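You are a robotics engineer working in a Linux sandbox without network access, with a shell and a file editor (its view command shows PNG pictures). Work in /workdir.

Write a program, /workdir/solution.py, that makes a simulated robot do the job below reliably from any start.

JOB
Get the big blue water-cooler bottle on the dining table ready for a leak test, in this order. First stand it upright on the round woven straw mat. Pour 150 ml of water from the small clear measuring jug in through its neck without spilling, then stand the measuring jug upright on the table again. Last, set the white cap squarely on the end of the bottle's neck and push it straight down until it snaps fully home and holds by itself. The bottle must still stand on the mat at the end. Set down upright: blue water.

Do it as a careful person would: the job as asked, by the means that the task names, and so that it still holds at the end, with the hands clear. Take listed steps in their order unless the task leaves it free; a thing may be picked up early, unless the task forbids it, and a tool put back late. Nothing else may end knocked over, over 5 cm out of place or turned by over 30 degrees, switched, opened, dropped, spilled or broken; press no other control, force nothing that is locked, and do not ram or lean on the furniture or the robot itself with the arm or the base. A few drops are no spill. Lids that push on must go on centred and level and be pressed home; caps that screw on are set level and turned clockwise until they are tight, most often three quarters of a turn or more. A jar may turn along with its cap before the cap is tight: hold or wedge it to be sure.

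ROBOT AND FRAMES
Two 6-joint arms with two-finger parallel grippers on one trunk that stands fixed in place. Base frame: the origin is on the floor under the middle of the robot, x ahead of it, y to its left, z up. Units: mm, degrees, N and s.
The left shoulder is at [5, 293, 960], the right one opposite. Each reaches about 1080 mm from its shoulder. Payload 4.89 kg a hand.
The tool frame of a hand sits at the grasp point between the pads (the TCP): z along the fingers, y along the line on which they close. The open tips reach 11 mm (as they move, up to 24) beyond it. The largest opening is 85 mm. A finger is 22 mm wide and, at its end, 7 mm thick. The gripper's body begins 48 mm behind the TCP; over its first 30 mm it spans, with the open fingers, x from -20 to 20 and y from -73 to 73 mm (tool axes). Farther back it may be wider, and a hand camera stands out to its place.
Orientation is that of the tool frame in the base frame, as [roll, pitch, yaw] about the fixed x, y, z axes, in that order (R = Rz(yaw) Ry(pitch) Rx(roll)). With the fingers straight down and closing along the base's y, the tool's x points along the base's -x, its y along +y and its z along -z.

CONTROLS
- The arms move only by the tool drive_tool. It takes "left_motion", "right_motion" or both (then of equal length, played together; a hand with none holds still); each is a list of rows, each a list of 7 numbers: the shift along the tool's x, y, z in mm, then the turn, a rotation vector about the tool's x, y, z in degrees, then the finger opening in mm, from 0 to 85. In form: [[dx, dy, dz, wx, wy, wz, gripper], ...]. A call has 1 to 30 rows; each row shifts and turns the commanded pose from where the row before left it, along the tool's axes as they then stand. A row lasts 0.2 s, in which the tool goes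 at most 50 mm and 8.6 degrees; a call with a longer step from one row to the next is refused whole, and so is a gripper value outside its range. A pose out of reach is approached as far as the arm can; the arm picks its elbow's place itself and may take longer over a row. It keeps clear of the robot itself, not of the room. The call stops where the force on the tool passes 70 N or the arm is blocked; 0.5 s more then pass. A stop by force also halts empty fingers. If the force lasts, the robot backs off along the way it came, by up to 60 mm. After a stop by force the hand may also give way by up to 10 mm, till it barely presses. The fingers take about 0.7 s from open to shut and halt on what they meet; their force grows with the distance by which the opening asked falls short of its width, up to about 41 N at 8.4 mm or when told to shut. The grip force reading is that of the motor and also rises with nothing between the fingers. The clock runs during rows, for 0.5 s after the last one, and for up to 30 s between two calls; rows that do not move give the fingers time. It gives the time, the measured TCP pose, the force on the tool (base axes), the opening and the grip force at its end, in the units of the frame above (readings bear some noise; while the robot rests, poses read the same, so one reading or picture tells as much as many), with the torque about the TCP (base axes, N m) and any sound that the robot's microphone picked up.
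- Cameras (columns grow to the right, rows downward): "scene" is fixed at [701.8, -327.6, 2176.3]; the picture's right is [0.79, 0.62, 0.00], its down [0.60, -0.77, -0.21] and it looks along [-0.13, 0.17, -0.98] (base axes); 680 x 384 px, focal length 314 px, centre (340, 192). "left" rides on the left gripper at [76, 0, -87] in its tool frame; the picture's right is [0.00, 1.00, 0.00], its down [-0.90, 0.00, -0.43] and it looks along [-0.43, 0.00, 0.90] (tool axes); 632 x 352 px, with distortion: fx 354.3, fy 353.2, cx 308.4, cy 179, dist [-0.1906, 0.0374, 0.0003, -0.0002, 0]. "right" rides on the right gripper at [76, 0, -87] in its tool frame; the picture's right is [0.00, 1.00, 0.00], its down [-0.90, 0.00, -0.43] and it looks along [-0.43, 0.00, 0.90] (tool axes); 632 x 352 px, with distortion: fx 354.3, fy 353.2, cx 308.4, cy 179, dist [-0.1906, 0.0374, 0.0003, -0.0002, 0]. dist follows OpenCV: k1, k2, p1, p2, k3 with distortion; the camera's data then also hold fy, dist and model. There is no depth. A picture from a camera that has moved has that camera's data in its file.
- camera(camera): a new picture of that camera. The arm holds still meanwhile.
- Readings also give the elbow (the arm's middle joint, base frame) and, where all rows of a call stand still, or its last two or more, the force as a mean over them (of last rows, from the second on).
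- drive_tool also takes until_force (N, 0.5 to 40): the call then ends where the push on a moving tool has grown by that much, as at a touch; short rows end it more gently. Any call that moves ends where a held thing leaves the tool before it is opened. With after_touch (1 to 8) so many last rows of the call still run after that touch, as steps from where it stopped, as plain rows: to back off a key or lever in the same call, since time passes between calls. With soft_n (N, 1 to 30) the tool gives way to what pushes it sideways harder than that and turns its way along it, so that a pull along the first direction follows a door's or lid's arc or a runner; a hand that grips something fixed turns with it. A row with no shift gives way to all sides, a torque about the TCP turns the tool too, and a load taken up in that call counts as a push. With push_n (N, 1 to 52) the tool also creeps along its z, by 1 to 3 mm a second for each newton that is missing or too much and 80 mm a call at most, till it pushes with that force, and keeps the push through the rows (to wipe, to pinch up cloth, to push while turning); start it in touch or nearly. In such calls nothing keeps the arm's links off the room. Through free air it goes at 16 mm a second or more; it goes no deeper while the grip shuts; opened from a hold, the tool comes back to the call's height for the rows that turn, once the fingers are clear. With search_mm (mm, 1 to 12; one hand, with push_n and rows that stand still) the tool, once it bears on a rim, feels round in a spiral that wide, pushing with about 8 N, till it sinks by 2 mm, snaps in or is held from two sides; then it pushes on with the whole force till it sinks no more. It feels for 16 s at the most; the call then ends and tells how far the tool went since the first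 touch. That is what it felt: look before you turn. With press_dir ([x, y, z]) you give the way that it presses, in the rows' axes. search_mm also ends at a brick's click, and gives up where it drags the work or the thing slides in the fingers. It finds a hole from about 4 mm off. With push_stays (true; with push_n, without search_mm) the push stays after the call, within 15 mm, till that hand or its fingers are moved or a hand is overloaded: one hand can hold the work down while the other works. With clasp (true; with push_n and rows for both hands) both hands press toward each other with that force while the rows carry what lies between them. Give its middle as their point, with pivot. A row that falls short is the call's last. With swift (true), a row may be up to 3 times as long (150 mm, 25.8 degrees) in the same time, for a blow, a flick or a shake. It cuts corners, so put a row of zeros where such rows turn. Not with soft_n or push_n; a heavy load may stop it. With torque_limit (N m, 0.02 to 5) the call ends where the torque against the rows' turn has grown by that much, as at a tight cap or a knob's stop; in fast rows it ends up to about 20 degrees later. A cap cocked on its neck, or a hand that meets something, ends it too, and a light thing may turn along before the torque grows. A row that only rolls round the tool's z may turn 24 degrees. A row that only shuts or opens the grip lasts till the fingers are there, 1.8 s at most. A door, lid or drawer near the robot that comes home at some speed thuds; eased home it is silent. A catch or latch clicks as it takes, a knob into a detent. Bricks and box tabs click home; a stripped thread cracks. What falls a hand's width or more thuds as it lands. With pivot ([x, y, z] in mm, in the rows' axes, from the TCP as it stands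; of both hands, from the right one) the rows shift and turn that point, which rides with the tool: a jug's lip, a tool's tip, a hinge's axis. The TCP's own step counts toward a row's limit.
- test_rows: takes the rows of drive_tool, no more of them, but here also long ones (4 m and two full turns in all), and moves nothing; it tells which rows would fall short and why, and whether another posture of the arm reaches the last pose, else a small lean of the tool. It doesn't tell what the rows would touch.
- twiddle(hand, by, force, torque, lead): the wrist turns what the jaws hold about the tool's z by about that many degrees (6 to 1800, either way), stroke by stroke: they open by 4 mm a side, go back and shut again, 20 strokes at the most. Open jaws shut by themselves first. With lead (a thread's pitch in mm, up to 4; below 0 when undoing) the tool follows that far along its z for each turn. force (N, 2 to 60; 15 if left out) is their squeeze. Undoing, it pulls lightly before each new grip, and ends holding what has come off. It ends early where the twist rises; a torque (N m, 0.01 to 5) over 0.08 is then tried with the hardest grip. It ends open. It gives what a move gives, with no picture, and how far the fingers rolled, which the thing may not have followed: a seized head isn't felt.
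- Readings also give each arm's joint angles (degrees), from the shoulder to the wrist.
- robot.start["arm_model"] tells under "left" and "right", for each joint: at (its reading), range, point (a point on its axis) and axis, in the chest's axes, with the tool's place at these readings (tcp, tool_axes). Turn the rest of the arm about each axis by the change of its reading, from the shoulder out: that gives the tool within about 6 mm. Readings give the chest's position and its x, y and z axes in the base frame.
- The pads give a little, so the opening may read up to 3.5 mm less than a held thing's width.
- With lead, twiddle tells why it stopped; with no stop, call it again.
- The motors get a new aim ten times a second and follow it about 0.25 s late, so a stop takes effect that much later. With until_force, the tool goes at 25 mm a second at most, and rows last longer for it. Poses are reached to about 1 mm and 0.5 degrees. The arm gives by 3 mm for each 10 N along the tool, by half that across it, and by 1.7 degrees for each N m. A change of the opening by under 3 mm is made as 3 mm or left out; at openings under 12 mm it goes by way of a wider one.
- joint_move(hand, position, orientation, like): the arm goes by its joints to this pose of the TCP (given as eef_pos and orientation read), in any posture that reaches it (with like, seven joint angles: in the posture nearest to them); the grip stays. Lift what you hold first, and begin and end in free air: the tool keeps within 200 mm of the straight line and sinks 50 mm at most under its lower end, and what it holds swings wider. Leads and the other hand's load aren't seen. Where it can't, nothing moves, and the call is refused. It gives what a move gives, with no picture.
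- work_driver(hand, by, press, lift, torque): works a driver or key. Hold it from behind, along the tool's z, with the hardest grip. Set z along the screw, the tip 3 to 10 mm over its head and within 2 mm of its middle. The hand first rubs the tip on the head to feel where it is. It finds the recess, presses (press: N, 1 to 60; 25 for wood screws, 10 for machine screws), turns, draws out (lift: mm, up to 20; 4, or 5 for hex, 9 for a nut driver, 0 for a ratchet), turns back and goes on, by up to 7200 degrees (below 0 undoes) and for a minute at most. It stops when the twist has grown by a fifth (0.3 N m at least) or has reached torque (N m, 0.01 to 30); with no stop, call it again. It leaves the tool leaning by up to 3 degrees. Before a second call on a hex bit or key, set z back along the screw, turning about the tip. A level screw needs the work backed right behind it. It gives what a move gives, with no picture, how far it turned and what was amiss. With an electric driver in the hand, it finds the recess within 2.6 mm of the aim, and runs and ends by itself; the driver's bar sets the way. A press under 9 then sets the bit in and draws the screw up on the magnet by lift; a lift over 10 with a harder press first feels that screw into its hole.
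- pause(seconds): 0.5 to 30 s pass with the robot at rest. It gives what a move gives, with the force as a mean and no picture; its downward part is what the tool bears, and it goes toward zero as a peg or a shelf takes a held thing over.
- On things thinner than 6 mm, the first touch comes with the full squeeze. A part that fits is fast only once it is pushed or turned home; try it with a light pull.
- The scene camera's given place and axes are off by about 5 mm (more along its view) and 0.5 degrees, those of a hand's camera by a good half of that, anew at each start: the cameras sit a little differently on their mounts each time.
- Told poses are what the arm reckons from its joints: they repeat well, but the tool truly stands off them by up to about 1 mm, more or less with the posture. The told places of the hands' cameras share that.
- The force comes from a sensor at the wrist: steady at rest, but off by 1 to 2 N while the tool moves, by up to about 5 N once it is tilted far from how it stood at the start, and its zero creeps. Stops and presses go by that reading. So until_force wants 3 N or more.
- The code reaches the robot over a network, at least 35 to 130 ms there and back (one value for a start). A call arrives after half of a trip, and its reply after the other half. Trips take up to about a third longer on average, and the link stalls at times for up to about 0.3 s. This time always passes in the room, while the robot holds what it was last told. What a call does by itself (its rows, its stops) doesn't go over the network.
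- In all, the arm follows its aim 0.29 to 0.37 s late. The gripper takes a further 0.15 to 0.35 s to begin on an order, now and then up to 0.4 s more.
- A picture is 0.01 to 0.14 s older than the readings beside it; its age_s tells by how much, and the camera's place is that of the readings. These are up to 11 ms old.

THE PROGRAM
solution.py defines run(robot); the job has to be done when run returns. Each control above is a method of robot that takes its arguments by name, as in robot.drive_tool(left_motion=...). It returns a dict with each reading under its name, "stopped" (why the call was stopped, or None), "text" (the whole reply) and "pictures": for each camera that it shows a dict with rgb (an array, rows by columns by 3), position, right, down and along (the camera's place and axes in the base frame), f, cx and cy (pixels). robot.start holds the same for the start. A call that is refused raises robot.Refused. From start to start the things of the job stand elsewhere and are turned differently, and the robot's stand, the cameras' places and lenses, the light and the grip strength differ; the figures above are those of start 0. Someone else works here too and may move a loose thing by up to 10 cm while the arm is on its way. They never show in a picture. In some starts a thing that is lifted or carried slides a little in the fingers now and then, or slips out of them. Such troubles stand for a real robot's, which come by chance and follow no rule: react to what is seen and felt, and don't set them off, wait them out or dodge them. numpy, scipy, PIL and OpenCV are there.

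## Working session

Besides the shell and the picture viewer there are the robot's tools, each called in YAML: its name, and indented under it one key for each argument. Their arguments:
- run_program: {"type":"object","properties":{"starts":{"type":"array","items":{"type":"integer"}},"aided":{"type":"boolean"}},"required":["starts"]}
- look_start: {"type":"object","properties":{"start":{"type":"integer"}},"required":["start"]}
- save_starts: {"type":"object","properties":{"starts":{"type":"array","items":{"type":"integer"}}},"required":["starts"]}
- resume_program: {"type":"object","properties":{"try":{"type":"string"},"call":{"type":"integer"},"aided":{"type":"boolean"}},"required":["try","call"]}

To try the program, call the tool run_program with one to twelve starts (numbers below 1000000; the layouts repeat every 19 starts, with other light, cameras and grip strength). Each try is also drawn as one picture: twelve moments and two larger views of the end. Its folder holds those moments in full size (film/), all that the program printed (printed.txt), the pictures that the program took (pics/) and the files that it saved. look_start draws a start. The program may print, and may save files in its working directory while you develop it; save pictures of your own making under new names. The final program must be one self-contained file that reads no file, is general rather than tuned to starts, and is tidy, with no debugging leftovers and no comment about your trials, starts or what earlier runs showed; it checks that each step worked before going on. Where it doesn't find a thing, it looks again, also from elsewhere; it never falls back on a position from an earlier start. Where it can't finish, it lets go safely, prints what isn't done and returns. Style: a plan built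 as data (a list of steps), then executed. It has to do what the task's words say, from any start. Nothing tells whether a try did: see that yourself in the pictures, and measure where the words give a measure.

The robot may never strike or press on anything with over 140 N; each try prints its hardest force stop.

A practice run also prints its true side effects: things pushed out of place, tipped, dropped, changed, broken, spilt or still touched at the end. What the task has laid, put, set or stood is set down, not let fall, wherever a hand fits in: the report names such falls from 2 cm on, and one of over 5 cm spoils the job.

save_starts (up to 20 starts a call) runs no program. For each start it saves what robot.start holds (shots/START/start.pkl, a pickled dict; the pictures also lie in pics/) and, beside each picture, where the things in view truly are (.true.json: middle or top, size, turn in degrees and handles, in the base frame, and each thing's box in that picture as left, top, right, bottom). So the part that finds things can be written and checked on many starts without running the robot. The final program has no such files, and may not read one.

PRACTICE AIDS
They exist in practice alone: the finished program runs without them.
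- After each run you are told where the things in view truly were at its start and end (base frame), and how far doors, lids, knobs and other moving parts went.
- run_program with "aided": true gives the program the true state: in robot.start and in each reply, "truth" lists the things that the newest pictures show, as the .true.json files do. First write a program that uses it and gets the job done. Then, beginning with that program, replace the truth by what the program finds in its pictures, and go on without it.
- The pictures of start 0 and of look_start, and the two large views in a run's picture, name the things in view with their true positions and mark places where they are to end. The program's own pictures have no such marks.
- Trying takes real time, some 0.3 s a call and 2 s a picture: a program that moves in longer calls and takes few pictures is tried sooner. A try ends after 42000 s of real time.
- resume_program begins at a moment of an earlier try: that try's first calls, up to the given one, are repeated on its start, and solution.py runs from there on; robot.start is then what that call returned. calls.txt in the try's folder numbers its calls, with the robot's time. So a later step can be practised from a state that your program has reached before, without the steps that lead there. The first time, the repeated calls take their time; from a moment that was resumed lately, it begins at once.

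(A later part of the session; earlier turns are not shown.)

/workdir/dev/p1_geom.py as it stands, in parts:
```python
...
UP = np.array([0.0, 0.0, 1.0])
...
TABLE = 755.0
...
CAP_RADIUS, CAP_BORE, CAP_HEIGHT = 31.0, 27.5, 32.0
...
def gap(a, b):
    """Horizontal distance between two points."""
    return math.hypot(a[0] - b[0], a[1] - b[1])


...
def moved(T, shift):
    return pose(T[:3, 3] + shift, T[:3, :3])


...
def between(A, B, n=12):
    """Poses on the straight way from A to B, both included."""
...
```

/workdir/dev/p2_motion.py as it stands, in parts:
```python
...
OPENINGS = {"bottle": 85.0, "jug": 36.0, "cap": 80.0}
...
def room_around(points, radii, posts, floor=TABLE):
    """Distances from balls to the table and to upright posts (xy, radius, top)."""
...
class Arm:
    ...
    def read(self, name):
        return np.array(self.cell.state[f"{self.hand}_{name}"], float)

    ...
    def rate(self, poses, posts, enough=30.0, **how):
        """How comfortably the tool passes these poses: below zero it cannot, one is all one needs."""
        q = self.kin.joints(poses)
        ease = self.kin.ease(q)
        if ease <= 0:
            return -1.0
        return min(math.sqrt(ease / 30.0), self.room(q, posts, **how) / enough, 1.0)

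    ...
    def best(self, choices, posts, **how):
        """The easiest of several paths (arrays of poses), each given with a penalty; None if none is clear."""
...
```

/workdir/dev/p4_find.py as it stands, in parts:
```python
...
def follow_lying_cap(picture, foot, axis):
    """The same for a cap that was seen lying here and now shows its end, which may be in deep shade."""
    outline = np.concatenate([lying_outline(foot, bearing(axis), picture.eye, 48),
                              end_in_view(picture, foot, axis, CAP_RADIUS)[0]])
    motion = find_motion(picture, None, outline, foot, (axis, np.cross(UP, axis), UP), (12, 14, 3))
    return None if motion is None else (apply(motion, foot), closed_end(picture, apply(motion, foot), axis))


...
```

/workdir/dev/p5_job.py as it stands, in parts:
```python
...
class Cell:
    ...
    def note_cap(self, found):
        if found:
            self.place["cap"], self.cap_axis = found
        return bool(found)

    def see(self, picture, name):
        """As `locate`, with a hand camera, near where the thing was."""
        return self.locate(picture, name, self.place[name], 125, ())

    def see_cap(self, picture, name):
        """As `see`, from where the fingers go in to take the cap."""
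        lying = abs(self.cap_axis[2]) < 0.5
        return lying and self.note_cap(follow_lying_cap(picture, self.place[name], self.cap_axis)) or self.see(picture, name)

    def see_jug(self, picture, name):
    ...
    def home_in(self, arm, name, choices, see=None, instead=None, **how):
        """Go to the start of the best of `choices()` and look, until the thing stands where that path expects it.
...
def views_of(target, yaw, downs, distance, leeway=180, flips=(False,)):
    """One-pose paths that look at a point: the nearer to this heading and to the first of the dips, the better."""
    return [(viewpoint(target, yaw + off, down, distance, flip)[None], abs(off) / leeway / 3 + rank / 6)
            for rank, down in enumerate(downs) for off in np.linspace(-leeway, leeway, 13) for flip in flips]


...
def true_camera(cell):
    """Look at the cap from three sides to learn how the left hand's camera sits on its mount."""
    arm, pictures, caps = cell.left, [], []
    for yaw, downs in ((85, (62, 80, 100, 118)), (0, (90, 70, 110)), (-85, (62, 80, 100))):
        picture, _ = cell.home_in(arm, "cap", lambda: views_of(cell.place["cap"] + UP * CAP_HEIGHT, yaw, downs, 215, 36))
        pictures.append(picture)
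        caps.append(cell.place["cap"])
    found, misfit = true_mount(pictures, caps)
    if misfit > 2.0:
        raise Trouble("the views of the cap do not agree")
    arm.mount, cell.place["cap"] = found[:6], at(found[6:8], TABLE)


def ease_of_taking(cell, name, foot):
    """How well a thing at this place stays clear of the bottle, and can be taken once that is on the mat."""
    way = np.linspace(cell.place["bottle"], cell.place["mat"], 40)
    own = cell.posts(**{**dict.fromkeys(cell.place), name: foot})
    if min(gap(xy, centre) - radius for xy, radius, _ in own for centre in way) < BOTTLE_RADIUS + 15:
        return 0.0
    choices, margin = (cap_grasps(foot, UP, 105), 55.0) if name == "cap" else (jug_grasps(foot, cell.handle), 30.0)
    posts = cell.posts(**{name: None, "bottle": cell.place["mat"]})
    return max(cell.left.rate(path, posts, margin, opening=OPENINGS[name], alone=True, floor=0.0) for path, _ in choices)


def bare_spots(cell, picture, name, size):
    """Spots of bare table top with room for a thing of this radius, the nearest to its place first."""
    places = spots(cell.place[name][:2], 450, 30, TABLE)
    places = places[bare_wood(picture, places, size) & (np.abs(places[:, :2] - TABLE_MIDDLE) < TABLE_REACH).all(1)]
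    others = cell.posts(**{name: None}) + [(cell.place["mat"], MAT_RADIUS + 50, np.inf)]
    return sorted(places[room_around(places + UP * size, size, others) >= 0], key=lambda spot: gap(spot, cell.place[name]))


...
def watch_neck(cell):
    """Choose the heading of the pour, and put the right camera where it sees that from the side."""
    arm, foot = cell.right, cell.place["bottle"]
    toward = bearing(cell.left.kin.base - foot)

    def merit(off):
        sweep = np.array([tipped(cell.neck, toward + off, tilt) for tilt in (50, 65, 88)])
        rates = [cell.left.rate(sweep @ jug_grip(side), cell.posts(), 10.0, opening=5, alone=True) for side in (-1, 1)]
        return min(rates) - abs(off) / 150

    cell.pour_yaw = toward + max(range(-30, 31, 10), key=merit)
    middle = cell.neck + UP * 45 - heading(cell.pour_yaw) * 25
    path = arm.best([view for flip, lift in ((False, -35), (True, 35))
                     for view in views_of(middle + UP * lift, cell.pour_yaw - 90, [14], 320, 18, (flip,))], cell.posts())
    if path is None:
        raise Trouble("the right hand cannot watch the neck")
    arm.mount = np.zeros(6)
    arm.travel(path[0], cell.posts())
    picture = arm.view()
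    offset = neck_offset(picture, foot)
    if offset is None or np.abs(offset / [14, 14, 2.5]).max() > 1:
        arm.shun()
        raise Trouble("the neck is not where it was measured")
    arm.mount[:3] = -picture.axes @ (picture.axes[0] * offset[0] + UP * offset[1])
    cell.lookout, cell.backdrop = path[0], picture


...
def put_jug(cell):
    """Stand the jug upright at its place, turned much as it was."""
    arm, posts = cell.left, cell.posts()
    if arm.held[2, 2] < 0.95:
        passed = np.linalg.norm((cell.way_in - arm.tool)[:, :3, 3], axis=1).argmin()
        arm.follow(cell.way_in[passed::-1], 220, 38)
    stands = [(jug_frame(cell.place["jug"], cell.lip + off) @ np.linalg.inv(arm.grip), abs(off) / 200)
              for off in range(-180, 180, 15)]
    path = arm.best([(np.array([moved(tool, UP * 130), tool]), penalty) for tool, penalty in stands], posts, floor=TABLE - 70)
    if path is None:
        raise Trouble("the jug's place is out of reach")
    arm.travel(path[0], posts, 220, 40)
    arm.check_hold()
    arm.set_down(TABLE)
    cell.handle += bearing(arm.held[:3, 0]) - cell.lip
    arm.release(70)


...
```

```bash
cd /workdir/dev; sed -n 420,900p p5_job.py
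```

```text
# A flow (ml/s) that neither dribbles nor spreads wider than the neck, and the water's height over the lip at it.
FLOW, HEAD = 34.0, 5.5
# The lip's place short of the neck's middle, and the gap between the jug's wall and the neck's rim.
LIP_SHORT, WALL_GAP = 5.0, 4.0
# A shortfall (ml) that is surely more than the error of measuring.
SHORTFALL = 22.0


def volume_under(level):
    """Millilitres in the upright jug, filled to this height above its foot."""
    return math.pi * (bore(level) ** 3 - bore(JUG_FLOOR) ** 3) / BORE_TAPER / 3000


def tilt_for(volume, head):
    """The tilt at which so much water stands this high above the jug's lip."""
    tilts = np.radians(np.arange(100, 20, -0.5))[:, None]
    slices = np.linspace(JUG_FLOOR, JUG_HEIGHT, 243)
    edge = bore(JUG_HEIGHT) + ((slices - JUG_HEIGHT) * np.cos(tilts) - head) / np.sin(tilts)
    u = np.clip(edge / bore(slices), -1, 1)
    wet = bore(slices) ** 2 * (np.arccos(u) - u * np.sqrt(1 - u * u))
    return np.interp(volume, wet.mean(1) * (JUG_HEIGHT - JUG_FLOOR) / 1000, np.degrees(tilts[:, 0]))


def tipped(neck, yaw, tilt):
    """The jug's pose with its lip just over the neck and its wall clear of the neck's rim."""
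    over = WALL_GAP + (NECK_RADIUS - LIP_SHORT) / math.tan(math.radians(np.clip(tilt + 2, 40, 90)))
    R = turn(UP, yaw) @ turn([0, 1, 0], tilt)
    return pose(neck + UP * over - heading(yaw) * LIP_SHORT - R @ LIP, R)


def pouring(cell, tilt, shift=(0, 0, 0)):
    """The left tool's pose for that."""
    return moved(tipped(cell.neck, cell.pour_yaw, tilt), shift) @ np.linalg.inv(cell.left.grip)


def water_owed(cell):
    return cell.rest is None or cell.volume - cell.rest > SHORTFALL


def way_to_neck(cell):
    """From upright beside the bottle, up and over to its neck, tilting well short of pouring."""
    ready, ways = min(tilt_for(cell.volume, 0) - 9, 58), []

    def beside(share, off, out, up):
        return pouring(cell, ready * share, heading(cell.pour_yaw - off) * out + UP * up)

    for start, off in itertools.product(((90, 190, 70), (70, 230, 0), (45, 290, -130), (35, 310, -210)), (90, 60, 38)):
        way = [beside(0, *start), beside(0.7, off, 170, 40), beside(1, max(off, 70), 85, 24), beside(1, 0, 0, 22)]
        ways.append((np.concatenate([between(a, b, 3)[:-1] for a, b in zip(way, way[1:])] + [way[-1:]]), (90 - off) / 500))
    return cell.left.best(ways, cell.posts(), enough=14.0)


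def bring_jug(cell):
    """Bring the jug's lip over the neck, and see from the side how the jug now sits in the fingers."""
    arm = cell.left
    way = way_to_neck(cell)
    if way is None:
        raise Trouble("there is no way to the neck with the jug")
    cell.way_in = way
    arm.travel(way[0], cell.posts(), 150, 30)
    neck_view(cell)
    arm.follow(way[1:], 120, 18)
    arm.check_hold()
    picture, jug = neck_view(cell), arm.held
    picture.rgb -= cell.backdrop.rgb * np.median((picture.rgb + 5) / (cell.backdrop.rgb + 5))
    slip = find_motion(picture, None, jug_outline(jug, picture.eye), arm.tool[:3, 3], jug[:3, [0, 2, 1]].T, (6, 17, 4))
    if slip is None:
        cell.right.shun()
        raise Trouble("the jug is not seen over the neck", watch_neck)
    slid = apply(slip @ jug, LIP) - apply(jug, LIP)
    if np.linalg.norm(slid) > 13:
        raise Trouble("the jug has slid far in the fingers")
    arm.grip = np.linalg.inv(arm.tool) @ moved(jug, slid)


def pour(cell):
    """Tip the jug about its lip in one steady sweep, up to the tilt that leaves the right rest in it."""
    arm = cell.left
    brink = tilt_for(cell.volume, 0) - 4
    arm.line(pouring(cell, brink), 40, 10)
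    arm.check_hold()
    if cell.rest is None:
        cell.rest = cell.volume - POUR_ML
    rows = min(round((cell.volume - cell.rest) / FLOW / 0.2), 24)
    steady = tilt_for(np.linspace(cell.volume, cell.rest, rows + 1), HEAD)
    tilts = [*np.linspace(brink, steady[0], 4)[1:-1], *steady, steady[-1] - 8, steady[-1] - 16]
    stopped = arm.drive(arm.rows_through([pouring(cell, tilt) for tilt in tilts]))["stopped"]
    if stopped:
        raise Trouble(f"the pour was stopped: {stopped}")


def check_amount(cell):
    """The jug must stand on the table again, with as much less water in it as was to be poured."""
    gauge_water(cell)
    print(f"About {POUR_ML + cell.rest - cell.volume:.0f} ml have been poured.")
    if water_owed(cell):
        raise Trouble("too little was poured", take_jug)


# ---------------------------------------------------------------- the cap

CAP_GRIP_HEIGHT = 24.0
# How far the cap slides down over the neck; how far shut fingers reach beyond the TCP, and their width.
CAP_DEPTH, FINGERTIPS, FINGER_WIDTH = 28.0, 24.0, 22.0
# How readily the arm gives along the tool's axes; a push that allows for it has no sideways part.
GIVE = (0.5, 0.5, 1.0)
# How clearances are reckoned with the fingers round the cap on the table.
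AT_CAP = dict(load=NO_LOAD, opening=OPENINGS["cap"], floor=GRASP_FLOOR)


def cap_grasps(foot, axis, leeway):
    """Paths in to the cap and up with it; the closed end is the better one to take."""
    if abs(axis[2]) < 0.5:
        middle, off = foot + UP * CAP_RADIUS, CAP_GRIP_HEIGHT - CAP_HEIGHT / 2
        tools = [(pose(middle + end * off, aim(bearing(-end), down, flip=True)), rank + (down - 55) / 150)
                 for rank, end in enumerate((axis, -axis)) for down in (55, 65)]
    else:
        height, dips = CAP_GRIP_HEIGHT, [(45, False), (58, False)]
        if axis[2] < 0:
            height, dips = CAP_GRIP_HEIGHT + 5, [(35, False), (25, False), (55, True), (65, True)]
        tools = [(pose(foot + UP * height, aim(yaw, *dip)), abs(yaw) / 300 + rank / 11.5)
                 for yaw in range(-leeway, leeway + 1, 15) for rank, dip in enumerate(dips)]
    return [(np.array([backed(tool, 65), tool, moved(tool, UP * 90)]), penalty) for tool, penalty in tools]


def seek_cap(cell):
    """Find the cap that has left the fingers (on the neck, below the hand or anywhere), and see how it lies."""
    if cell.cap_axis is None and cell.lookout is not None and cap_is_on(cell):
        raise Trouble("it has slid down over the neck", press_cap)
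    if cell.cap_axis is None and not cell.see(cell.left.view(), "cap"):
        cell.survey("cap")
    cell.home_in(cell.left, "cap", lambda: views_of(cell.place["cap"] + UP * CAP_HEIGHT, 0, (90, 70, 55), 215))


def by_closed_end(arm):
    return arm.grip[2, 2] < 0


def take_cap(cell):
    """Pick the cap up by its closed end; if only its open end can be taken, first lay it down another way."""
    arm = cell.left
    if cell.fallen("cap"):
        seek_cap(cell)
    for _ in range(3):
        path = cell.reach_for(arm, "cap", lambda: cap_grasps(cell.place["cap"], cell.cap_axis, 180), cell.see_cap)
        arm.feel_along(path[:2])
        across, ahead = arm.tool[:3, 1:3].T
        frame = cap_frame(cell.place["cap"], unit(cell.cap_axis - across * (cell.cap_axis @ across)), ahead)
        if cell.fallen("cap"):
            cell.place["cap"] = cell.cap_home
        arm.grasp("cap", frame)
        arm.shift(UP * 90, 150)
        arm.check_hold()
        if by_closed_end(arm):
            return
        put_cap(cell)
    raise Trouble("the cap cannot be taken by its closed end")


def cap_held_at(cell, foot, yaw):
    """The left tool's pose that holds the cap level with its foot at this point."""
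    return pose(foot, turn(UP, yaw)) @ np.linalg.inv(cell.left.grip)


def way_down(arm, frame):
    """The path that puts the held cap down in this frame and leaves it."""
    tool = frame @ np.linalg.inv(arm.grip)
    return np.array([moved(tool, UP * 90), tool, backed(tool, 65)])


def turning_place(cell):
    """The frame in which the cap, held by its open end, can be laid down and then taken by the closed one."""
    arm, posts = cell.left, cell.posts()
    for foot in bare_spots(cell, cell.first_view, "cap", 65):
        for axis in heading(np.arange(0, 360, 30)):
            frame = cap_frame(foot, axis, -UP)
            if all(arm.rate(path, posts, 40.0, **AT_CAP) > 0.9
                   for path in (way_down(arm, frame), cap_grasps(foot, axis, 0)[0][0])):
                return frame
    raise Trouble("there is no place to turn the cap over")


def put_cap(cell):
    """Stand the cap at its place, or lay it on its side if it is held by its open end."""
    arm, upright = cell.left, by_closed_end(cell.left)
    frames = ([cap_frame(cell.place["cap"], UP, ahead) for ahead in heading(np.arange(-105, 106, 15))]
              if upright else [turning_place(cell)])
    path = arm.best([(way_down(arm, frame), 0) for frame in frames], cell.posts(), **AT_CAP)
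    if path is None:
        raise Trouble("the cap's place is out of reach")
    frame = path[1] @ arm.grip
    arm.travel(path[0], cell.posts())
    arm.check_hold()
    arm.set_down(frame[2, 3])
    cell.note_cap((at(apply(frame, UP * CAP_HEIGHT / 2), TABLE), frame[:3, 2]))
    if upright:
        cell.cap_home = None
    arm.release(65)


def bring_cap(cell):
    """Hold the cap level above the neck."""
    arm = cell.left
    tools = [cap_held_at(cell, cell.neck, yaw) for yaw in range(-105, 46, 15)]
    path = arm.best([(np.array([moved(tool, UP * 40), moved(tool, -UP * CAP_DEPTH)]), 0) for tool in tools],
                    cell.posts(bottle=cell.place["bottle"] - UP * 60), load=NO_LOAD, opening=2 * CAP_RADIUS)
    if path is None:
        raise Trouble("the neck is out of reach with the cap")
    arm.travel(path[0], cell.posts())
    arm.check_hold()


def sight_cap(cell):
    """See how the cap sits in the fingers: from the side, and along that line of sight with the hand's own camera."""
    arm = cell.left
    side, own, width = neck_view(cell), arm.view(masked=False), arm.read("width")
    cap = arm.held
    slip = find_motion(side, "pale", cap_outline(squeezed(cap, width), side.eye), arm.tool[:3, 3],
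                       (side.axes[0], UP, cap[:3, 1]), (9, 14, 12))
    if slip is None:
        cell.right.shun()
        raise Trouble("the cap is not seen over the neck", watch_neck)
    cap = slip @ cap
    rim = ring(UP * CAP_HEIGHT, CAP_RADIUS, 120)
    far_rim = apply(squeezed(cap, width), rim[rim[:, 0, 0] > 10])
    slip = find_motion(own, "pale", far_rim, cap[:3, 3], (cap[:3, 1], cap[:3, 0], UP), (5, 10, 0.5))
    if slip is not None:
        sight = np.cross(UP, side.axes[0])
        cap = moved(cap, sight * ((slip @ cap - cap)[:3, 3] @ sight))
    arm.grip = np.linalg.inv(arm.tool) @ cap


def cap_is_on(cell):
    """Whether the side view shows the cap level and right down on the neck of the upright bottle."""
    picture, foot = side_view(cell), cell.neck - UP * CAP_DEPTH
    motion = find_motion(picture, "pale", cap_outline(pose(foot), picture.eye), foot,
                         (picture.axes[0], UP, np.cross(UP, picture.axes[0])), (9, 14, 9))
    across, _ = picture.project(foot + UP * 10 + picture.axes[0] * np.linspace(-22, 22, 12)[:, None])
    now, bare = (np.median(sample(view.layers("pale", 2.0)[0], across)) for view in (picture, cell.backdrop))
    if motion is None or now < 1.5 * bare:
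        return False
    seen = apply(motion, foot)
    return gap(seen, foot) < 9 and abs(seen[2] - foot[2]) < 4.5 and motion[2, 2] > 0.996


def seat_cap(cell):
    """Lower the cap over the neck, feeling round if it bears on the rim, and let go of it."""
    arm = cell.left

    def down():
        return arm.held[2, 3] < cell.neck[2] - CAP_DEPTH + 6

    for aside in ([0, 0, 0], [0, 2.5, 0], [0, -2.5, 0], [2.5, 0, 0]):
        sight_cap(cell)
        arm.line(cap_held_at(cell, cell.neck + UP * 5 + aside, bearing(arm.held[:3, 0])), 80)
        for force in (4.0, 6.0):
            if not down():
                arm.touch_down(CAP_DEPTH + 8, force, 3.0)
        if not down():
            arm.push_down(6, 2, search_mm=7)
        arm.check_hold()
        if down():
            arm.release(60)
            return
        arm.shift(UP * (cell.neck[2] + 40 - arm.held[2, 3]), 60)
    raise Trouble("the cap does not go over the neck", gauge_neck)


def press_cap(cell):
    """Push the seated cap straight down with the shut fingertips until it is heard to snap home."""
    arm = cell.left
    if not cap_is_on(cell):
        raise Trouble("the cap does not sit squarely on the neck")
    top, choices = cell.neck + UP * (CAP_HEIGHT - CAP_DEPTH), []
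    for yaw, down in itertools.product(range(-105, 46, 15), (90, 65, 55, 45)):
        R = aim(yaw, down)
        tool = pose(top - R @ [0 if down == 90 else -FINGER_WIDTH / 2, 0, FINGERTIPS], R)
        choices.append((np.array([moved(tool, UP * 40), tool]), (90 - down) / 100))
    path = arm.best(choices, cell.posts(bottle=None), opening=0)
    if path is None:
        raise Trouble("the cap cannot be pushed from above")
    arm.travel(path[0], cell.posts())
    arm.opening = 0.0
    arm.line(moved(path[1], UP * 10), 100)
    met = arm.touch_down(18, 4.0, 3.0)
    for force, rows in ((32, 6), (52, 12)):
        if met and not cell.snapped:
            arm.push_down(force, rows, GIVE)
    arm.follow([path[0], moved(path[0], heading(bearing(arm.kin.base - top)) * 130)], 150)
    if not cell.snapped:
        raise Trouble("the cap was not heard to snap")


def check_result(cell):
    if not cap_is_on(cell):
        raise Trouble("the cap is not seen home on the upright bottle")


# ---------------------------------------------------------------- the plan

Step = collections.namedtuple("Step", "aim action retry_from wanted", defaults=[lambda cell: True])

PLAN = [
    Step("find the things", find_things, find_things),
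    Step("true the left camera", true_camera, true_camera),
    Step("make room for the bottle", make_room, make_room),
    Step("stand the bottle on the mat", place_bottle, place_bottle, off_mat),
    Step("check the bottle on the mat", gauge_neck, place_bottle),
    Step("set a camera beside the neck", watch_neck, gauge_neck),
    Step("measure the water in the jug", gauge_water, gauge_water, water_owed),
    Step("take the jug", take_jug, gauge_water, water_owed),
    Step("bring the jug to the neck", bring_jug, gauge_water, water_owed),
    Step("pour 150 ml into the bottle", pour, gauge_water, water_owed),
    Step("stand the jug on the table", put_jug, check_amount, lambda cell: cell.left.holds == "jug"),
    Step("check the amount poured", check_amount, check_amount),
    Step("take the cap", take_cap, take_cap),
    Step("bring the cap to the neck", bring_cap, take_cap),
    Step("set the cap on the neck", seat_cap, take_cap),
    Step("press the cap home", press_cap, press_cap),
    Step("check the capped bottle", check_result, press_cap),
]
ATTEMPTS = 5
PUT_DOWN = {"bottle": put_bottle, "jug": put_jug, "cap": put_cap}


def let_go(cell):
    """Put down what the hands hold, or open them and draw back where they have lost it; tell whether they are free."""
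    for arm, _ in itertools.product(cell.arms, range(3)):
        try:
            if arm.holds and arm.holding():
                PUT_DOWN[arm.holds](cell)
            elif arm.holds:
                if arm.holds == "cap":
                    cell.cap_axis, cell.cap_home = None, cell.place["cap"]
                if arm.held[2, 3] < TABLE + 200:
                    cell.place[arm.holds] = at(arm.held[:3, 3], TABLE)
                arm.release(110 if arm.holds == "bottle" else 70)
        except (Trouble, cell.robot.Refused) as trouble:
            print(f"Trouble in letting go: {trouble}.")
    return not any(arm.holds for arm in cell.arms)


def run(robot):
    cell, actions = Cell(robot), [step.action for step in PLAN]
    setbacks, index = collections.Counter(), 0
    while index < len(PLAN):
        step = PLAN[index]
        try:
            if step.wanted(cell):
                step.action(cell)
            index += 1
        except (Trouble, robot.Refused) as trouble:
            print(f"Could not {step.aim}: {trouble}.")
            setbacks[step.aim] += 1
            if not let_go(cell) or setbacks[step.aim] == ATTEMPTS:
                print("Not done: " + "; ".join(later.aim for later in PLAN[index:]) + ".")
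                return
            index = actions.index(getattr(trouble, "back_to", None) or step.retry_from)
    print("The bottle stands on the mat, filled and capped.")
```

```bash
cd /workdir/dev; cp p5_job.py p5_job.bak57; python3 - <<'E'
import re
s=open('p5_job.py').read()
def rep(a,b):
    global s
    assert s.count(a)==1,a
    s=s.replace(a,b)
rep("""        return lying and self.note_cap(follow_lying_cap(picture, self.place[name], self.cap_axis)) or self.see(picture, name)
""","""        followed = lying and self.note_cap(follow_lying_cap(picture, self.place[name], self.cap_axis))
        return followed or self.see(picture, name)
""")
rep("""    return sorted(places[room_around(places + UP * size, size, others) >= 0], key=lambda spot: gap(spot, cell.place[name]))
""","""    places = places[room_around(places + UP * size, size, others) >= 0]
    return sorted(places, key=lambda spot: gap(spot, cell.place[name]))
""")
rep("""    path = arm.best([(np.array([moved(tool, UP * 130), tool]), penalty) for tool, penalty in stands], posts, floor=TABLE - 70)
""","""    path = arm.best([(np.array([moved(tool, UP * 130), tool]), penalty) for tool, penalty in stands],
                    posts, floor=TABLE - 70)
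""")
rep("""        ways.append((np.concatenate([between(a, b, 3)[:-1] for a, b in zip(way, way[1:])] + [way[-1:]]), (90 - off) / 500))
""","""        path = np.concatenate([between(a, b, 3)[:-1] for a, b in zip(way, way[1:])] + [way[-1:]])
        ways.append((path, (90 - off) / 500))
""")
rep("""    return max(cell.left.rate(path, posts, margin, opening=OPENINGS[name], alone=True, floor=0.0) for path, _ in choices)
""","""    return max(cell.left.rate(path, posts, margin, opening=OPENINGS[name], alone=True, floor=0.0)
               for path, _ in choices)
""")
rep("""        picture, _ = cell.home_in(arm, "cap", lambda: views_of(cell.place["cap"] + UP * CAP_HEIGHT, yaw, downs, 215, 36))
""","""        picture, _ = cell.home_in(arm, "cap",
                                  lambda: views_of(cell.place["cap"] + UP * CAP_HEIGHT, yaw, downs, 215, 36))
""")
rep("""    path = arm.best([view for flip, lift in ((False, -35), (True, 35))
                     for view in views_of(middle + UP * lift, cell.pour_yaw - 90, [14], 320, 18, (flip,))], cell.posts())
""","""    views = [view for flip, lift in ((False, -35), (True, 35))
             for view in views_of(middle + UP * lift, cell.pour_yaw - 90, [14], 320, 18, (flip,))]
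    path = arm.best(views, cell.posts())
""")
open('p5_job.py','w').write(s)
E
sed -n 65p p2_motion.py; sed -n 230p p4_find.py; cat p1_geom.py p2_motion.py
```

```text
        return pose(self.read("eef_pos"), Rotation.from_euler("xyz", self.read("orientation"), degrees=True).as_matrix())
    return apply(frame, np.concatenate([ends, flanks(np.zeros(3), CAP_RADIUS, np.linspace(3, CAP_HEIGHT - 3, 10), eye)]))
"""Get a water-cooler bottle ready for a leak test: stand it on the mat, pour 150 ml in, press its cap on.

The right hand carries the bottle and then watches its neck; the left hand handles the jug and the cap.
Things are found by fitting their outlines to the pictures. PLAN, at the end, lists the steps.
"""
import collections
import itertools
import math

import cv2
import numpy as np
from scipy import ndimage, optimize
from scipy.spatial.transform import Rotation

UP = np.array([0.0, 0.0, 1.0])
HANDS = ("left", "right")

# What is asked, and the sizes of the things (mm).
POUR_ML = 150.0
TABLE = 755.0
TABLE_MIDDLE, TABLE_REACH = (780.0, 80.0), (400.0, 680.0)
MAT_RADIUS, MAT_HEIGHT = 140.0, 4.0
BOTTLE_RADIUS, BOTTLE_HEIGHT, NECK_RADIUS = 135.0, 478.0, 27.5
BOTTLE_PROFILE = [(129, 0), (133, 20), (133, 316), (131, 333), (127, 349), (119, 363), (106, 375), (89, 380)]
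JUG_HEIGHT, JUG_FLOOR, BASE_RADIUS, RIM_RADIUS, BORE_RADIUS, BORE_TAPER = 125.0, 4.0, 40.0, 44.7, 38.5, 0.036
BAR_RADIUS, BAR_HEIGHT = 5.3, 109.0
CAP_RADIUS, CAP_BORE, CAP_HEIGHT = 31.0, 27.5, 32.0


# ---------------------------------------------------------------- geometry

def unit(v):
    v = np.asarray(v, float)
    return v / np.linalg.norm(v, axis=-1, keepdims=True)


def heading(deg):
    a = np.radians(deg)
    return np.stack([np.cos(a), np.sin(a), np.zeros_like(a)], -1)


def bearing(v):
    return math.degrees(math.atan2(v[1], v[0]))


def wrap(deg):
    return (deg + 180.0) % 360.0 - 180.0


def at(xy, z):
    return np.array([xy[0], xy[1], z], float)


def gap(a, b):
    """Horizontal distance between two points."""
    return math.hypot(a[0] - b[0], a[1] - b[1])


def turn(axis, deg):
    return Rotation.from_rotvec(unit(axis) * math.radians(deg)).as_matrix()


def pose(p, R=np.eye(3)):
    T = np.eye(4)
    T[:3, :3], T[:3, 3] = R, p
    return T


def moved(T, shift):
    return pose(T[:3, 3] + shift, T[:3, :3])


def apply(T, points):
    return np.asarray(points, float) @ T[:3, :3].T + T[:3, 3]


def aim(yaw, down, flip=False):
    """Tool axes: fingers toward a heading, dipped, closing level; camera on top unless flipped."""
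    h, d = heading(yaw), math.radians(down)
    z = h * math.cos(d) - UP * math.sin(d)
    x = (h * math.sin(d) + UP * math.cos(d)) * (-1 if flip else 1)
    return np.column_stack([x, np.cross(z, x), z])


def between(A, B, n=12):
    """Poses on the straight way from A to B, both included."""
    w = Rotation.from_matrix(A[:3, :3].T @ B[:3, :3]).as_rotvec()
    s = np.linspace(0, 1, n + 1)[:, None]
    T = np.tile(np.eye(4), (n + 1, 1, 1))
    T[:, :3, :3] = A[:3, :3] @ Rotation.from_rotvec(s * w).as_matrix()
    T[:, :3, 3] = A[:3, 3] + s * (B[:3, 3] - A[:3, 3])
    return T


# ---------------------------------------------------------------- kinematics

CAMERA_AT = np.array([76.0, 0.0, -87.0])
CAMERA_DIP = 25.5


class Kinematics:
    """Closed-form model of one arm (elbow up, wrist not flipped), on arrays of poses."""

    def __init__(self, start, hand):
        model = start["arm_model"][hand]
        point, axis = np.array(model["point"]), np.array(model["axis"])
        self.mirror = np.array([1.0, -1.0 if hand == "left" else 1.0, 1.0])
        self.base = point[0] + start["chest position"]
        self.upper = np.linalg.norm(np.cross(point[3] - point[1], axis[1]))
        self.fore = np.linalg.norm(np.cross(point[4] - point[3], axis[1]))
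        self.side = abs((point[5] - point[0]) @ axis[1])
        self.wrist = abs((point[6] - point[5]) @ axis[5])
        self.hand = abs((np.array(model["tcp"]) - point[5]) @ axis[6])
        self.range = np.delete(np.array(model["range"]), 2, 0)

    def joints(self, T):
        """Joint angles for tool poses; NaN where they are out of reach."""
        T = np.asarray(T).reshape(-1, 4, 4)
        x, z = T[:, :3, 0] * self.mirror, T[:, :3, 2] * self.mirror
        w = (T[:, :3, 3] - self.base) * self.mirror - self.hand * z
        with np.errstate(invalid="ignore"):
            q1 = np.arctan2(w[:, 1], w[:, 0]) - np.arcsin(self.side / np.hypot(w[:, 0], w[:, 1]))
            u, n = heading(np.degrees(q1)), heading(np.degrees(q1) + 90)
            a = unit(np.cross(z, n))
            c = w - self.wrist * a
            r, h = (c * u).sum(1), c[:, 2]
            q3 = np.arccos((r * r + h * h - self.upper ** 2 - self.fore ** 2) / (2 * self.upper * self.fore))
            q2 = np.arctan2(r, h) - np.arctan2(self.fore * np.sin(q3), self.upper + self.fore * np.cos(q3))
            q4 = q2 + q3 - np.arctan2(-a[:, 2], (a * u).sum(1))
            q5 = np.arccos((z * n).sum(1))
            q6 = np.arctan2(-(np.cross(z, a) * x).sum(1), -(a * x).sum(1))
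        q = np.degrees(np.stack([q1, q2, q3, q4, q5, q6], 1))
        middle = self.range[3].mean()
        q[:, 3] = middle + wrap(q[:, 3] - middle)
        return q

    def forward(self, q):
        """Tool poses for joint angles, and the corner points of the links."""
        q = np.asarray(q, float).reshape(-1, 6)
        u, n = heading(q[:, 0]), heading(q[:, 0] + 90)
        _, q2, q3, q4, q5, q6 = np.radians(q).T[:, :, None]
        phi = q2 + q3 - q4
        elbow = self.upper * (np.sin(q2) * u + np.cos(q2) * UP)
        wrist = elbow + self.fore * (np.sin(q2 + q3) * u + np.cos(q2 + q3) * UP)
        a = np.cos(phi) * u - np.sin(phi) * UP
        z = np.cos(q5) * n - np.sin(q5) * (np.sin(phi) * u + np.cos(phi) * UP)
        x = -np.cos(q6) * a - np.sin(q6) * np.cross(z, a)
        w = wrist + self.side * n + self.wrist * a
        corners = np.stack([self.side * n, elbow + self.side * n, elbow, wrist, wrist + self.side * n, w], 1)
        x, z = x * self.mirror, z * self.mirror
        T = np.tile(np.eye(4), (len(q), 1, 1))
        T[:, :3, :3] = np.stack([x, np.cross(z, x), z], 2)
        T[:, :3, 3] = w * self.mirror + self.base + self.hand * z
        return T, corners * self.mirror + self.base

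    def ease(self, q):
        """Degrees by which a joint path keeps off its limits, a stretched elbow and a straight wrist."""
        if np.isnan(q).any() or (len(q) > 1 and np.abs(np.diff(q, axis=0)).max() > 60):
            return -1.0
        room = np.minimum(q - self.range[:, 0], self.range[:, 1] - q)
        room[:, 2] = np.minimum(room[:, 2], q[:, 2] - 12)
        room[:, 4] = np.minimum(room[:, 4] - 5, q[:, 4] - 12)
        return room.min()


# ---------------------------------------------------------------- arms

class Trouble(Exception):
    """A step went wrong; another attempt, from the step `back_to` if one is named, may put it right."""

    def __init__(self, what, back_to=None):
        super().__init__(what)
        self.back_to = back_to


# Balls that wrap the hand: x, y, z in the tool frame, and radius.
HAND_BALLS = np.array([[0, 0, -75, 36], [0, 0, -110, 42], [0, 0, -150, 45], [0, 0, -195, 50], [0, 0, -275, 48],
                       [76, 0, -100, 28], [45, 0, -105, 28]], float)
# Rows of balls that wrap the links: radius, number, and the share by which a joint's housing juts out behind.
LINKS = ((62, 9, 0), (70, 4, 0.3), (48, 9, 0), (48, 4, 0.24), (48, 4, 0.3))
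NO_LOAD = np.zeros((0, 4))
# Changes of the six joints that leave the tool's slope as it is.
SWERVES = np.array([[1, 0, 0, 0, 0, 0], [0, 1, 0, 1, 0, 0], [0, 0, 1, 1, 0, 0], [0, 0, 0, 0, 0, 0.3]])
# Balls that wrap a carried thing: x, y, z from its foot, and radius.
LOADS = {"jug": np.array([[0, 0, 45, 45], [0, 0, 20, 52], [0, 0, 100, 52], [-70, 0, 45, 20], [-70, 0, 97, 20]], float),
         "cap": np.array([[x, y, 16, 18] for x in (-14, 14) for y in (-14, 14)], float),
         "bottle": NO_LOAD}
# For each thing: the opening that goes round it, the opening asked for to hold it, and the widths then read.
# The thin cap gives in the grip, and would spring out of a hard one.
OPENINGS = {"bottle": 85.0, "jug": 36.0, "cap": 80.0}
SQUEEZES = {"bottle": 0.0, "jug": 0.0, "cap": 53.0}
WIDTHS = {"bottle": (49.0, 60.0), "jug": (1.2, 9.0), "cap": (48.0, 64.0)}


def finger_balls(opening):
    half = opening / 2
    one = [[0, half + 2, 4, 9], [0, half + 4, -14, 12], [0, half + 10, -36, 16], [0, half + 12, -62, 20]]
    return np.array(one + [[x, -y, z, r] for x, y, z, r in one], float)


def room_around(points, radii, posts, floor=TABLE):
    """Distances from balls to the table and to upright posts (xy, radius, top)."""
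    room = points[..., 2] - floor - radii
    for xy, radius, top in posts:
        side = np.hypot(points[..., 0] - xy[0], points[..., 1] - xy[1]) - radius
        over = points[..., 2] - top
        away = np.where((side > 0) & (over > 0), np.hypot(side, over), np.maximum(side, over))
        room = np.minimum(room, away - radii)
    return room


class Arm:
    """One arm: its readings, its clearance from the room and its moves."""

    def __init__(self, cell, hand):
        self.cell, self.hand = cell, hand
        self.kin = Kinematics(cell.robot.start, hand)
        self.opening = 85.0
        self.mount = np.zeros(6)
        self.shunned = []
        self.holds, self.grip, self.load = None, None, NO_LOAD

    def read(self, name):
        return np.array(self.cell.state[f"{self.hand}_{name}"], float)

    @property
    def tool(self):
        return pose(self.read("eef_pos"), Rotation.from_euler("xyz", self.read("orientation"), degrees=True).as_matrix())

    @property
    def joints(self):
        q = self.kin.joints(self.tool)
        return np.delete(self.read("joint angles"), 2)[None] if np.isnan(q).any() else q

    @property
    def held(self):
        """The pose of the held thing's foot."""
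        return self.tool @ self.grip

    @property
    def other(self):
        return next(arm for arm in self.cell.arms if arm is not self)

    def balls(self, q, opening=None, load=None):
        """Centres and radii of balls that wrap the arm, the hand and what it holds."""
        T, corners = self.kin.forward(q)
        centres, radii = [], []
        for i, (radius, count, jut) in enumerate(LINKS):
            s = np.linspace(-jut, 1, count)[None, :, None]
            centres.append(corners[:, i, None] * (1 - s) + corners[:, i + 1, None] * s)
            radii += [radius] * count
        local = np.vstack([HAND_BALLS, finger_balls(self.opening if opening is None else opening),
                           self.load if load is None else load])
        centres.append(np.einsum("nij,kj->nki", T[:, :3, :3], local[:, :3]) + T[:, None, :3, 3])
        return np.concatenate(centres, 1), np.concatenate([radii, local[:, 3]])

    def room(self, q, posts, opening=None, load=None, alone=False, floor=TABLE):
        """Least clearance along a joint path from the table, the posts and the other arm."""
        centres, radii = self.balls(q, opening, load)
        room = room_around(centres, radii, posts, floor).min()
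        if not alone:
            theirs, their_radii = self.other.balls(self.other.joints)
            apart = np.linalg.norm(centres[:, :, None] - theirs[0], axis=-1) - radii[:, None] - their_radii
            room = min(room, apart.min() - 15)
        return room

    def rate(self, poses, posts, enough=30.0, **how):
        """How comfortably the tool passes these poses: below zero it cannot, one is all one needs."""
        q = self.kin.joints(poses)
        ease = self.kin.ease(q)
        if ease <= 0:
            return -1.0
        return min(math.sqrt(ease / 30.0), self.room(q, posts, **how) / enough, 1.0)

    def drive(self, rows, **options):
        rows = [[float(v) for v in row] for row in rows]
        return self.cell.note(self.cell.robot.drive_tool(**{f"{self.hand}_motion": rows}, **options))

    def rows_through(self, poses):
        rows, A = [], self.tool
        for B in poses:
            step = np.linalg.inv(A) @ B
            rows.append([*step[:3, 3], *Rotation.from_matrix(step[:3, :3]).as_rotvec(degrees=True), self.opening])
            A = B
        return rows

    def follow(self, path, speed=220.0, spin=38.0):
        """Lead the tool along a path of poses, starting and ending gently (mm/s, degrees/s)."""
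        path = np.concatenate([self.tool[None], np.asarray(path).reshape(-1, 4, 4)])
        turns = Rotation.from_matrix(path[:, :3, :3])
        steps = (turns[:-1].inv() * turns[1:]).as_rotvec()
        time = np.maximum(np.linalg.norm(np.diff(path[:, :3, 3], axis=0), axis=1) / speed,
                          np.degrees(np.linalg.norm(steps, axis=1)) / spin)
        time = np.concatenate([[0], np.cumsum(time + 1e-6)])
        calls = math.ceil(time[-1] / 4.6)
        share = time[-1] / calls
        pace = np.ones(math.ceil(share / 0.2) + 5)
        for i, slow in enumerate((0.15, 0.5, 0.85)):
            pace[i] = pace[-1 - i] = slow
        for call in range(calls):
            ticks = share * (call + np.cumsum(pace) / pace.sum())
            k = np.clip(np.searchsorted(time, ticks) - 1, 0, len(steps) - 1)
            s = ((ticks - time[k]) / (time[k + 1] - time[k]))[:, None]
            poses = np.tile(np.eye(4), (len(k), 1, 1))
            poses[:, :3, :3] = (turns[k] * Rotation.from_rotvec(steps[k] * s)).as_matrix()
            poses[:, :3, 3] = path[k, :3, 3] * (1 - s) + path[k + 1, :3, 3] * s
            stopped = self.drive(self.rows_through(poses))["stopped"]
            if stopped:
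                raise Trouble(f"the {self.hand} arm was stopped: {stopped}")
            if np.linalg.norm(self.tool[:3, 3] - poses[-1, :3, 3]) > 25:
                raise Trouble(f"the {self.hand} arm fell short of its way")

    def line(self, goal, speed=150.0, spin=30.0):
        self.follow(goal, speed, spin)

    def shift(self, by, speed=150.0):
        self.follow(moved(self.tool, by), speed)

    def route(self, goal, posts):
        """A clear joint path to a pose: straight if possible, else over one or two postures in between."""
        start, end = self.joints[0], self.kin.joints(goal)[0]
        if np.isnan(end).any():
            return None
        need = min(35.0, self.room(start, posts) - 3, self.room(end, posts) - 3)
        chance = np.random.default_rng(0)
        detours = [[]]
        for spread in (8, 16, 30):
            for shares in ([0.5], [0.1], [0.9], [0.15, 0.85]):
                detours += [[start + (end - start) * s + chance.normal(0, spread, 4) @ SWERVES for s in shares]
                            for _ in range(25)]
        ways = sorted((np.array([start, *via, end]) for via in detours),
                      key=lambda way: np.linalg.norm(np.diff(way, axis=0), axis=1).sum())
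        ease = min(5.0, self.kin.ease(start[None]) - 1, self.kin.ease(end[None]) - 1)
        for way in ways:
            q = np.concatenate([np.linspace(a, b, 2 + int(np.abs(b - a)[:5].max() / 3 + abs(b - a)[5] / 10))
                                for a, b in zip(way, way[1:])])
            if self.kin.ease(q) >= ease and self.room(q, posts, alone=True) >= need and self.room(q, posts) >= need:
                return q
        return None

    def travel(self, goal, posts, speed=230.0, spin=40.0):
        q = self.route(goal, posts)
        if q is None:
            raise Trouble(f"no clear way for the {self.hand} arm")
        path = self.kin.forward(q)[0]
        if self.holds == "jug":
            lean = np.cross(path[:, :3, :3] @ self.grip[:3, 2], UP)
            path[:, :3, :3] = Rotation.from_rotvec(lean).as_matrix() @ path[:, :3, :3]
        self.follow(path, speed, spin)

    def park(self, posts):
        self.travel(self.kin.forward([-25, -5, 65, 70, 90, 60])[0][0], posts)

    def jaws(self, opening):
        self.opening = float(opening)
        self.drive([[0, 0, 0, 0, 0, 0, opening]])
        return float(self.read("width"))

    def creep(self, path, force):
        """Lead the tool slowly along a path of poses; tell whether the hand or the arm met something."""
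        poses = [self.tool]
        for goal in path:
            steps = 1 + int(np.linalg.norm((goal - poses[-1])[:3, 3]) / 12)
            poses += list(between(poses[-1], goal, min(steps, 30 // len(path)))[1:])
        reply = self.drive(self.rows_through(poses[1:]), until_force=force)
        return bool(reply["stopped"]) or "leant on" in reply["text"]

    def feel_along(self, path):
        """Bring the open fingers round a thing; it is trouble if they meet anything."""
        start = self.tool
        if self.creep(path, 9.0):
            self.line(start, 60)
            self.shun()
            raise Trouble(f"the {self.hand} hand met something on its way")

    def push_down(self, force, rows, give=1.0, **options):
        down = unit(self.tool[:3, :3].T @ -UP * give)
        self.drive([[0, 0, 0, 0, 0, 0, self.opening]] * rows, push_n=force, press_dir=down.tolist(), **options)

    def touch_down(self, reach, force, step):
        """Lower the tool until it meets something; tell whether it did."""
        count = min(30, math.ceil(reach / step))
        down = self.tool[:3, :3].T @ -UP * reach / count
        return bool(self.drive([[*down, 0, 0, 0, self.opening]] * count, until_force=force)["stopped"])

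    def grasp(self, name, foot):
        """Shut the fingers on a thing whose foot has this pose; `grip` is that pose in the tool frame."""
        self.holds, self.grip = name, np.linalg.inv(self.tool) @ foot
        self.load = np.column_stack([apply(self.grip, LOADS[name][:, :3]), LOADS[name][:, 3]])
        self.jaws(SQUEEZES[name])
        while self.opening > WIDTHS[name][0] and self.flutters():
            self.jaws(self.opening - 3)
        self.check_hold()

    def flutters(self):
        """Whether the fingers fail to come to rest on what they hold."""
        width, force = self.read("width"), self.read("grip_force")
        self.cell.note(self.cell.robot.pause(seconds=0.5))
        return abs(self.read("width") - width) > 0.8 or abs(self.read("grip_force") - force) > 3

    def holding(self):
        """Whether the fingers still grip the thing; they need a moment to settle after it has slid."""
        least, most = WIDTHS[self.holds]

        def gripped():
            return least < self.read("width") < most and self.read("grip_force") > 1.5

        if not gripped():
            self.cell.note(self.cell.robot.pause(seconds=1.0))
        return gripped()

    def check_hold(self):
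        if not self.holding():
            raise Trouble(f"the {self.holds} is not between the fingers")

    def release(self, back):
        """Open the fingers, and draw them back by so far."""
        opening = OPENINGS[self.holds]
        self.holds, self.grip, self.load = None, None, NO_LOAD
        self.jaws(opening)
        self.line(backed(self.tool, back), 200)

    def set_down(self, height):
        """Lower the held thing until a top at about this height bears it."""
        def over():
            return self.held[2, 3] - height

        if over() > 40:
            self.shift(-UP * (over() - 26), 180)
        for _ in range(5):
            before = over()
            self.touch_down(max(before, 0) + 5, 5.0, 3.0)
            if over() < 3.5 or before - over() < 1.5:
                return

    def view(self, masked=True):
        """A picture of the hand's camera; if masked, the part where the fingers may show is left out of fits."""
        data = self.cell.robot.camera(camera=self.hand)["pictures"][self.hand]
        return Picture(data, self.mount, float(self.read("width")) if masked else None)

    def shun(self):
        """Remember that this pose was of no use, so that the next look or approach is made from elsewhere."""
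        self.shunned.append(self.tool)

    def best(self, choices, posts, **how):
        """The easiest of several paths (arrays of poses), each given with a penalty; None if none is clear."""
        here = self.joints[0]

        def merit(choice):
            path, penalty = choice
            rate = self.rate(path, posts, **how)
            penalty += any(np.allclose(path[0, :3], tool[:3], atol=[0.25, 0.25, 0.25, 60]) for tool in self.shunned)
            return rate - penalty - np.abs(self.kin.joints(path[0]) - here).max() / 900 if rate > 0.35 else -np.inf

        merits = [merit(choice) for choice in choices]
        return choices[int(np.argmax(merits))][0] if max(merits) > -np.inf else None


def viewpoint(target, yaw, down, distance, flip=False):
    """Tool pose whose camera looks at a point from this heading, dip and distance."""
    R = aim(yaw, down + (CAMERA_DIP if flip else -CAMERA_DIP), flip)
    return pose(np.asarray(target) - aim(yaw, down)[:, 2] * distance - R @ CAMERA_AT, R)


def backed(tool, distance):
    """A tool pose drawn back along its fingers."""
    return moved(tool, -tool[:3, 2] * distance)
```

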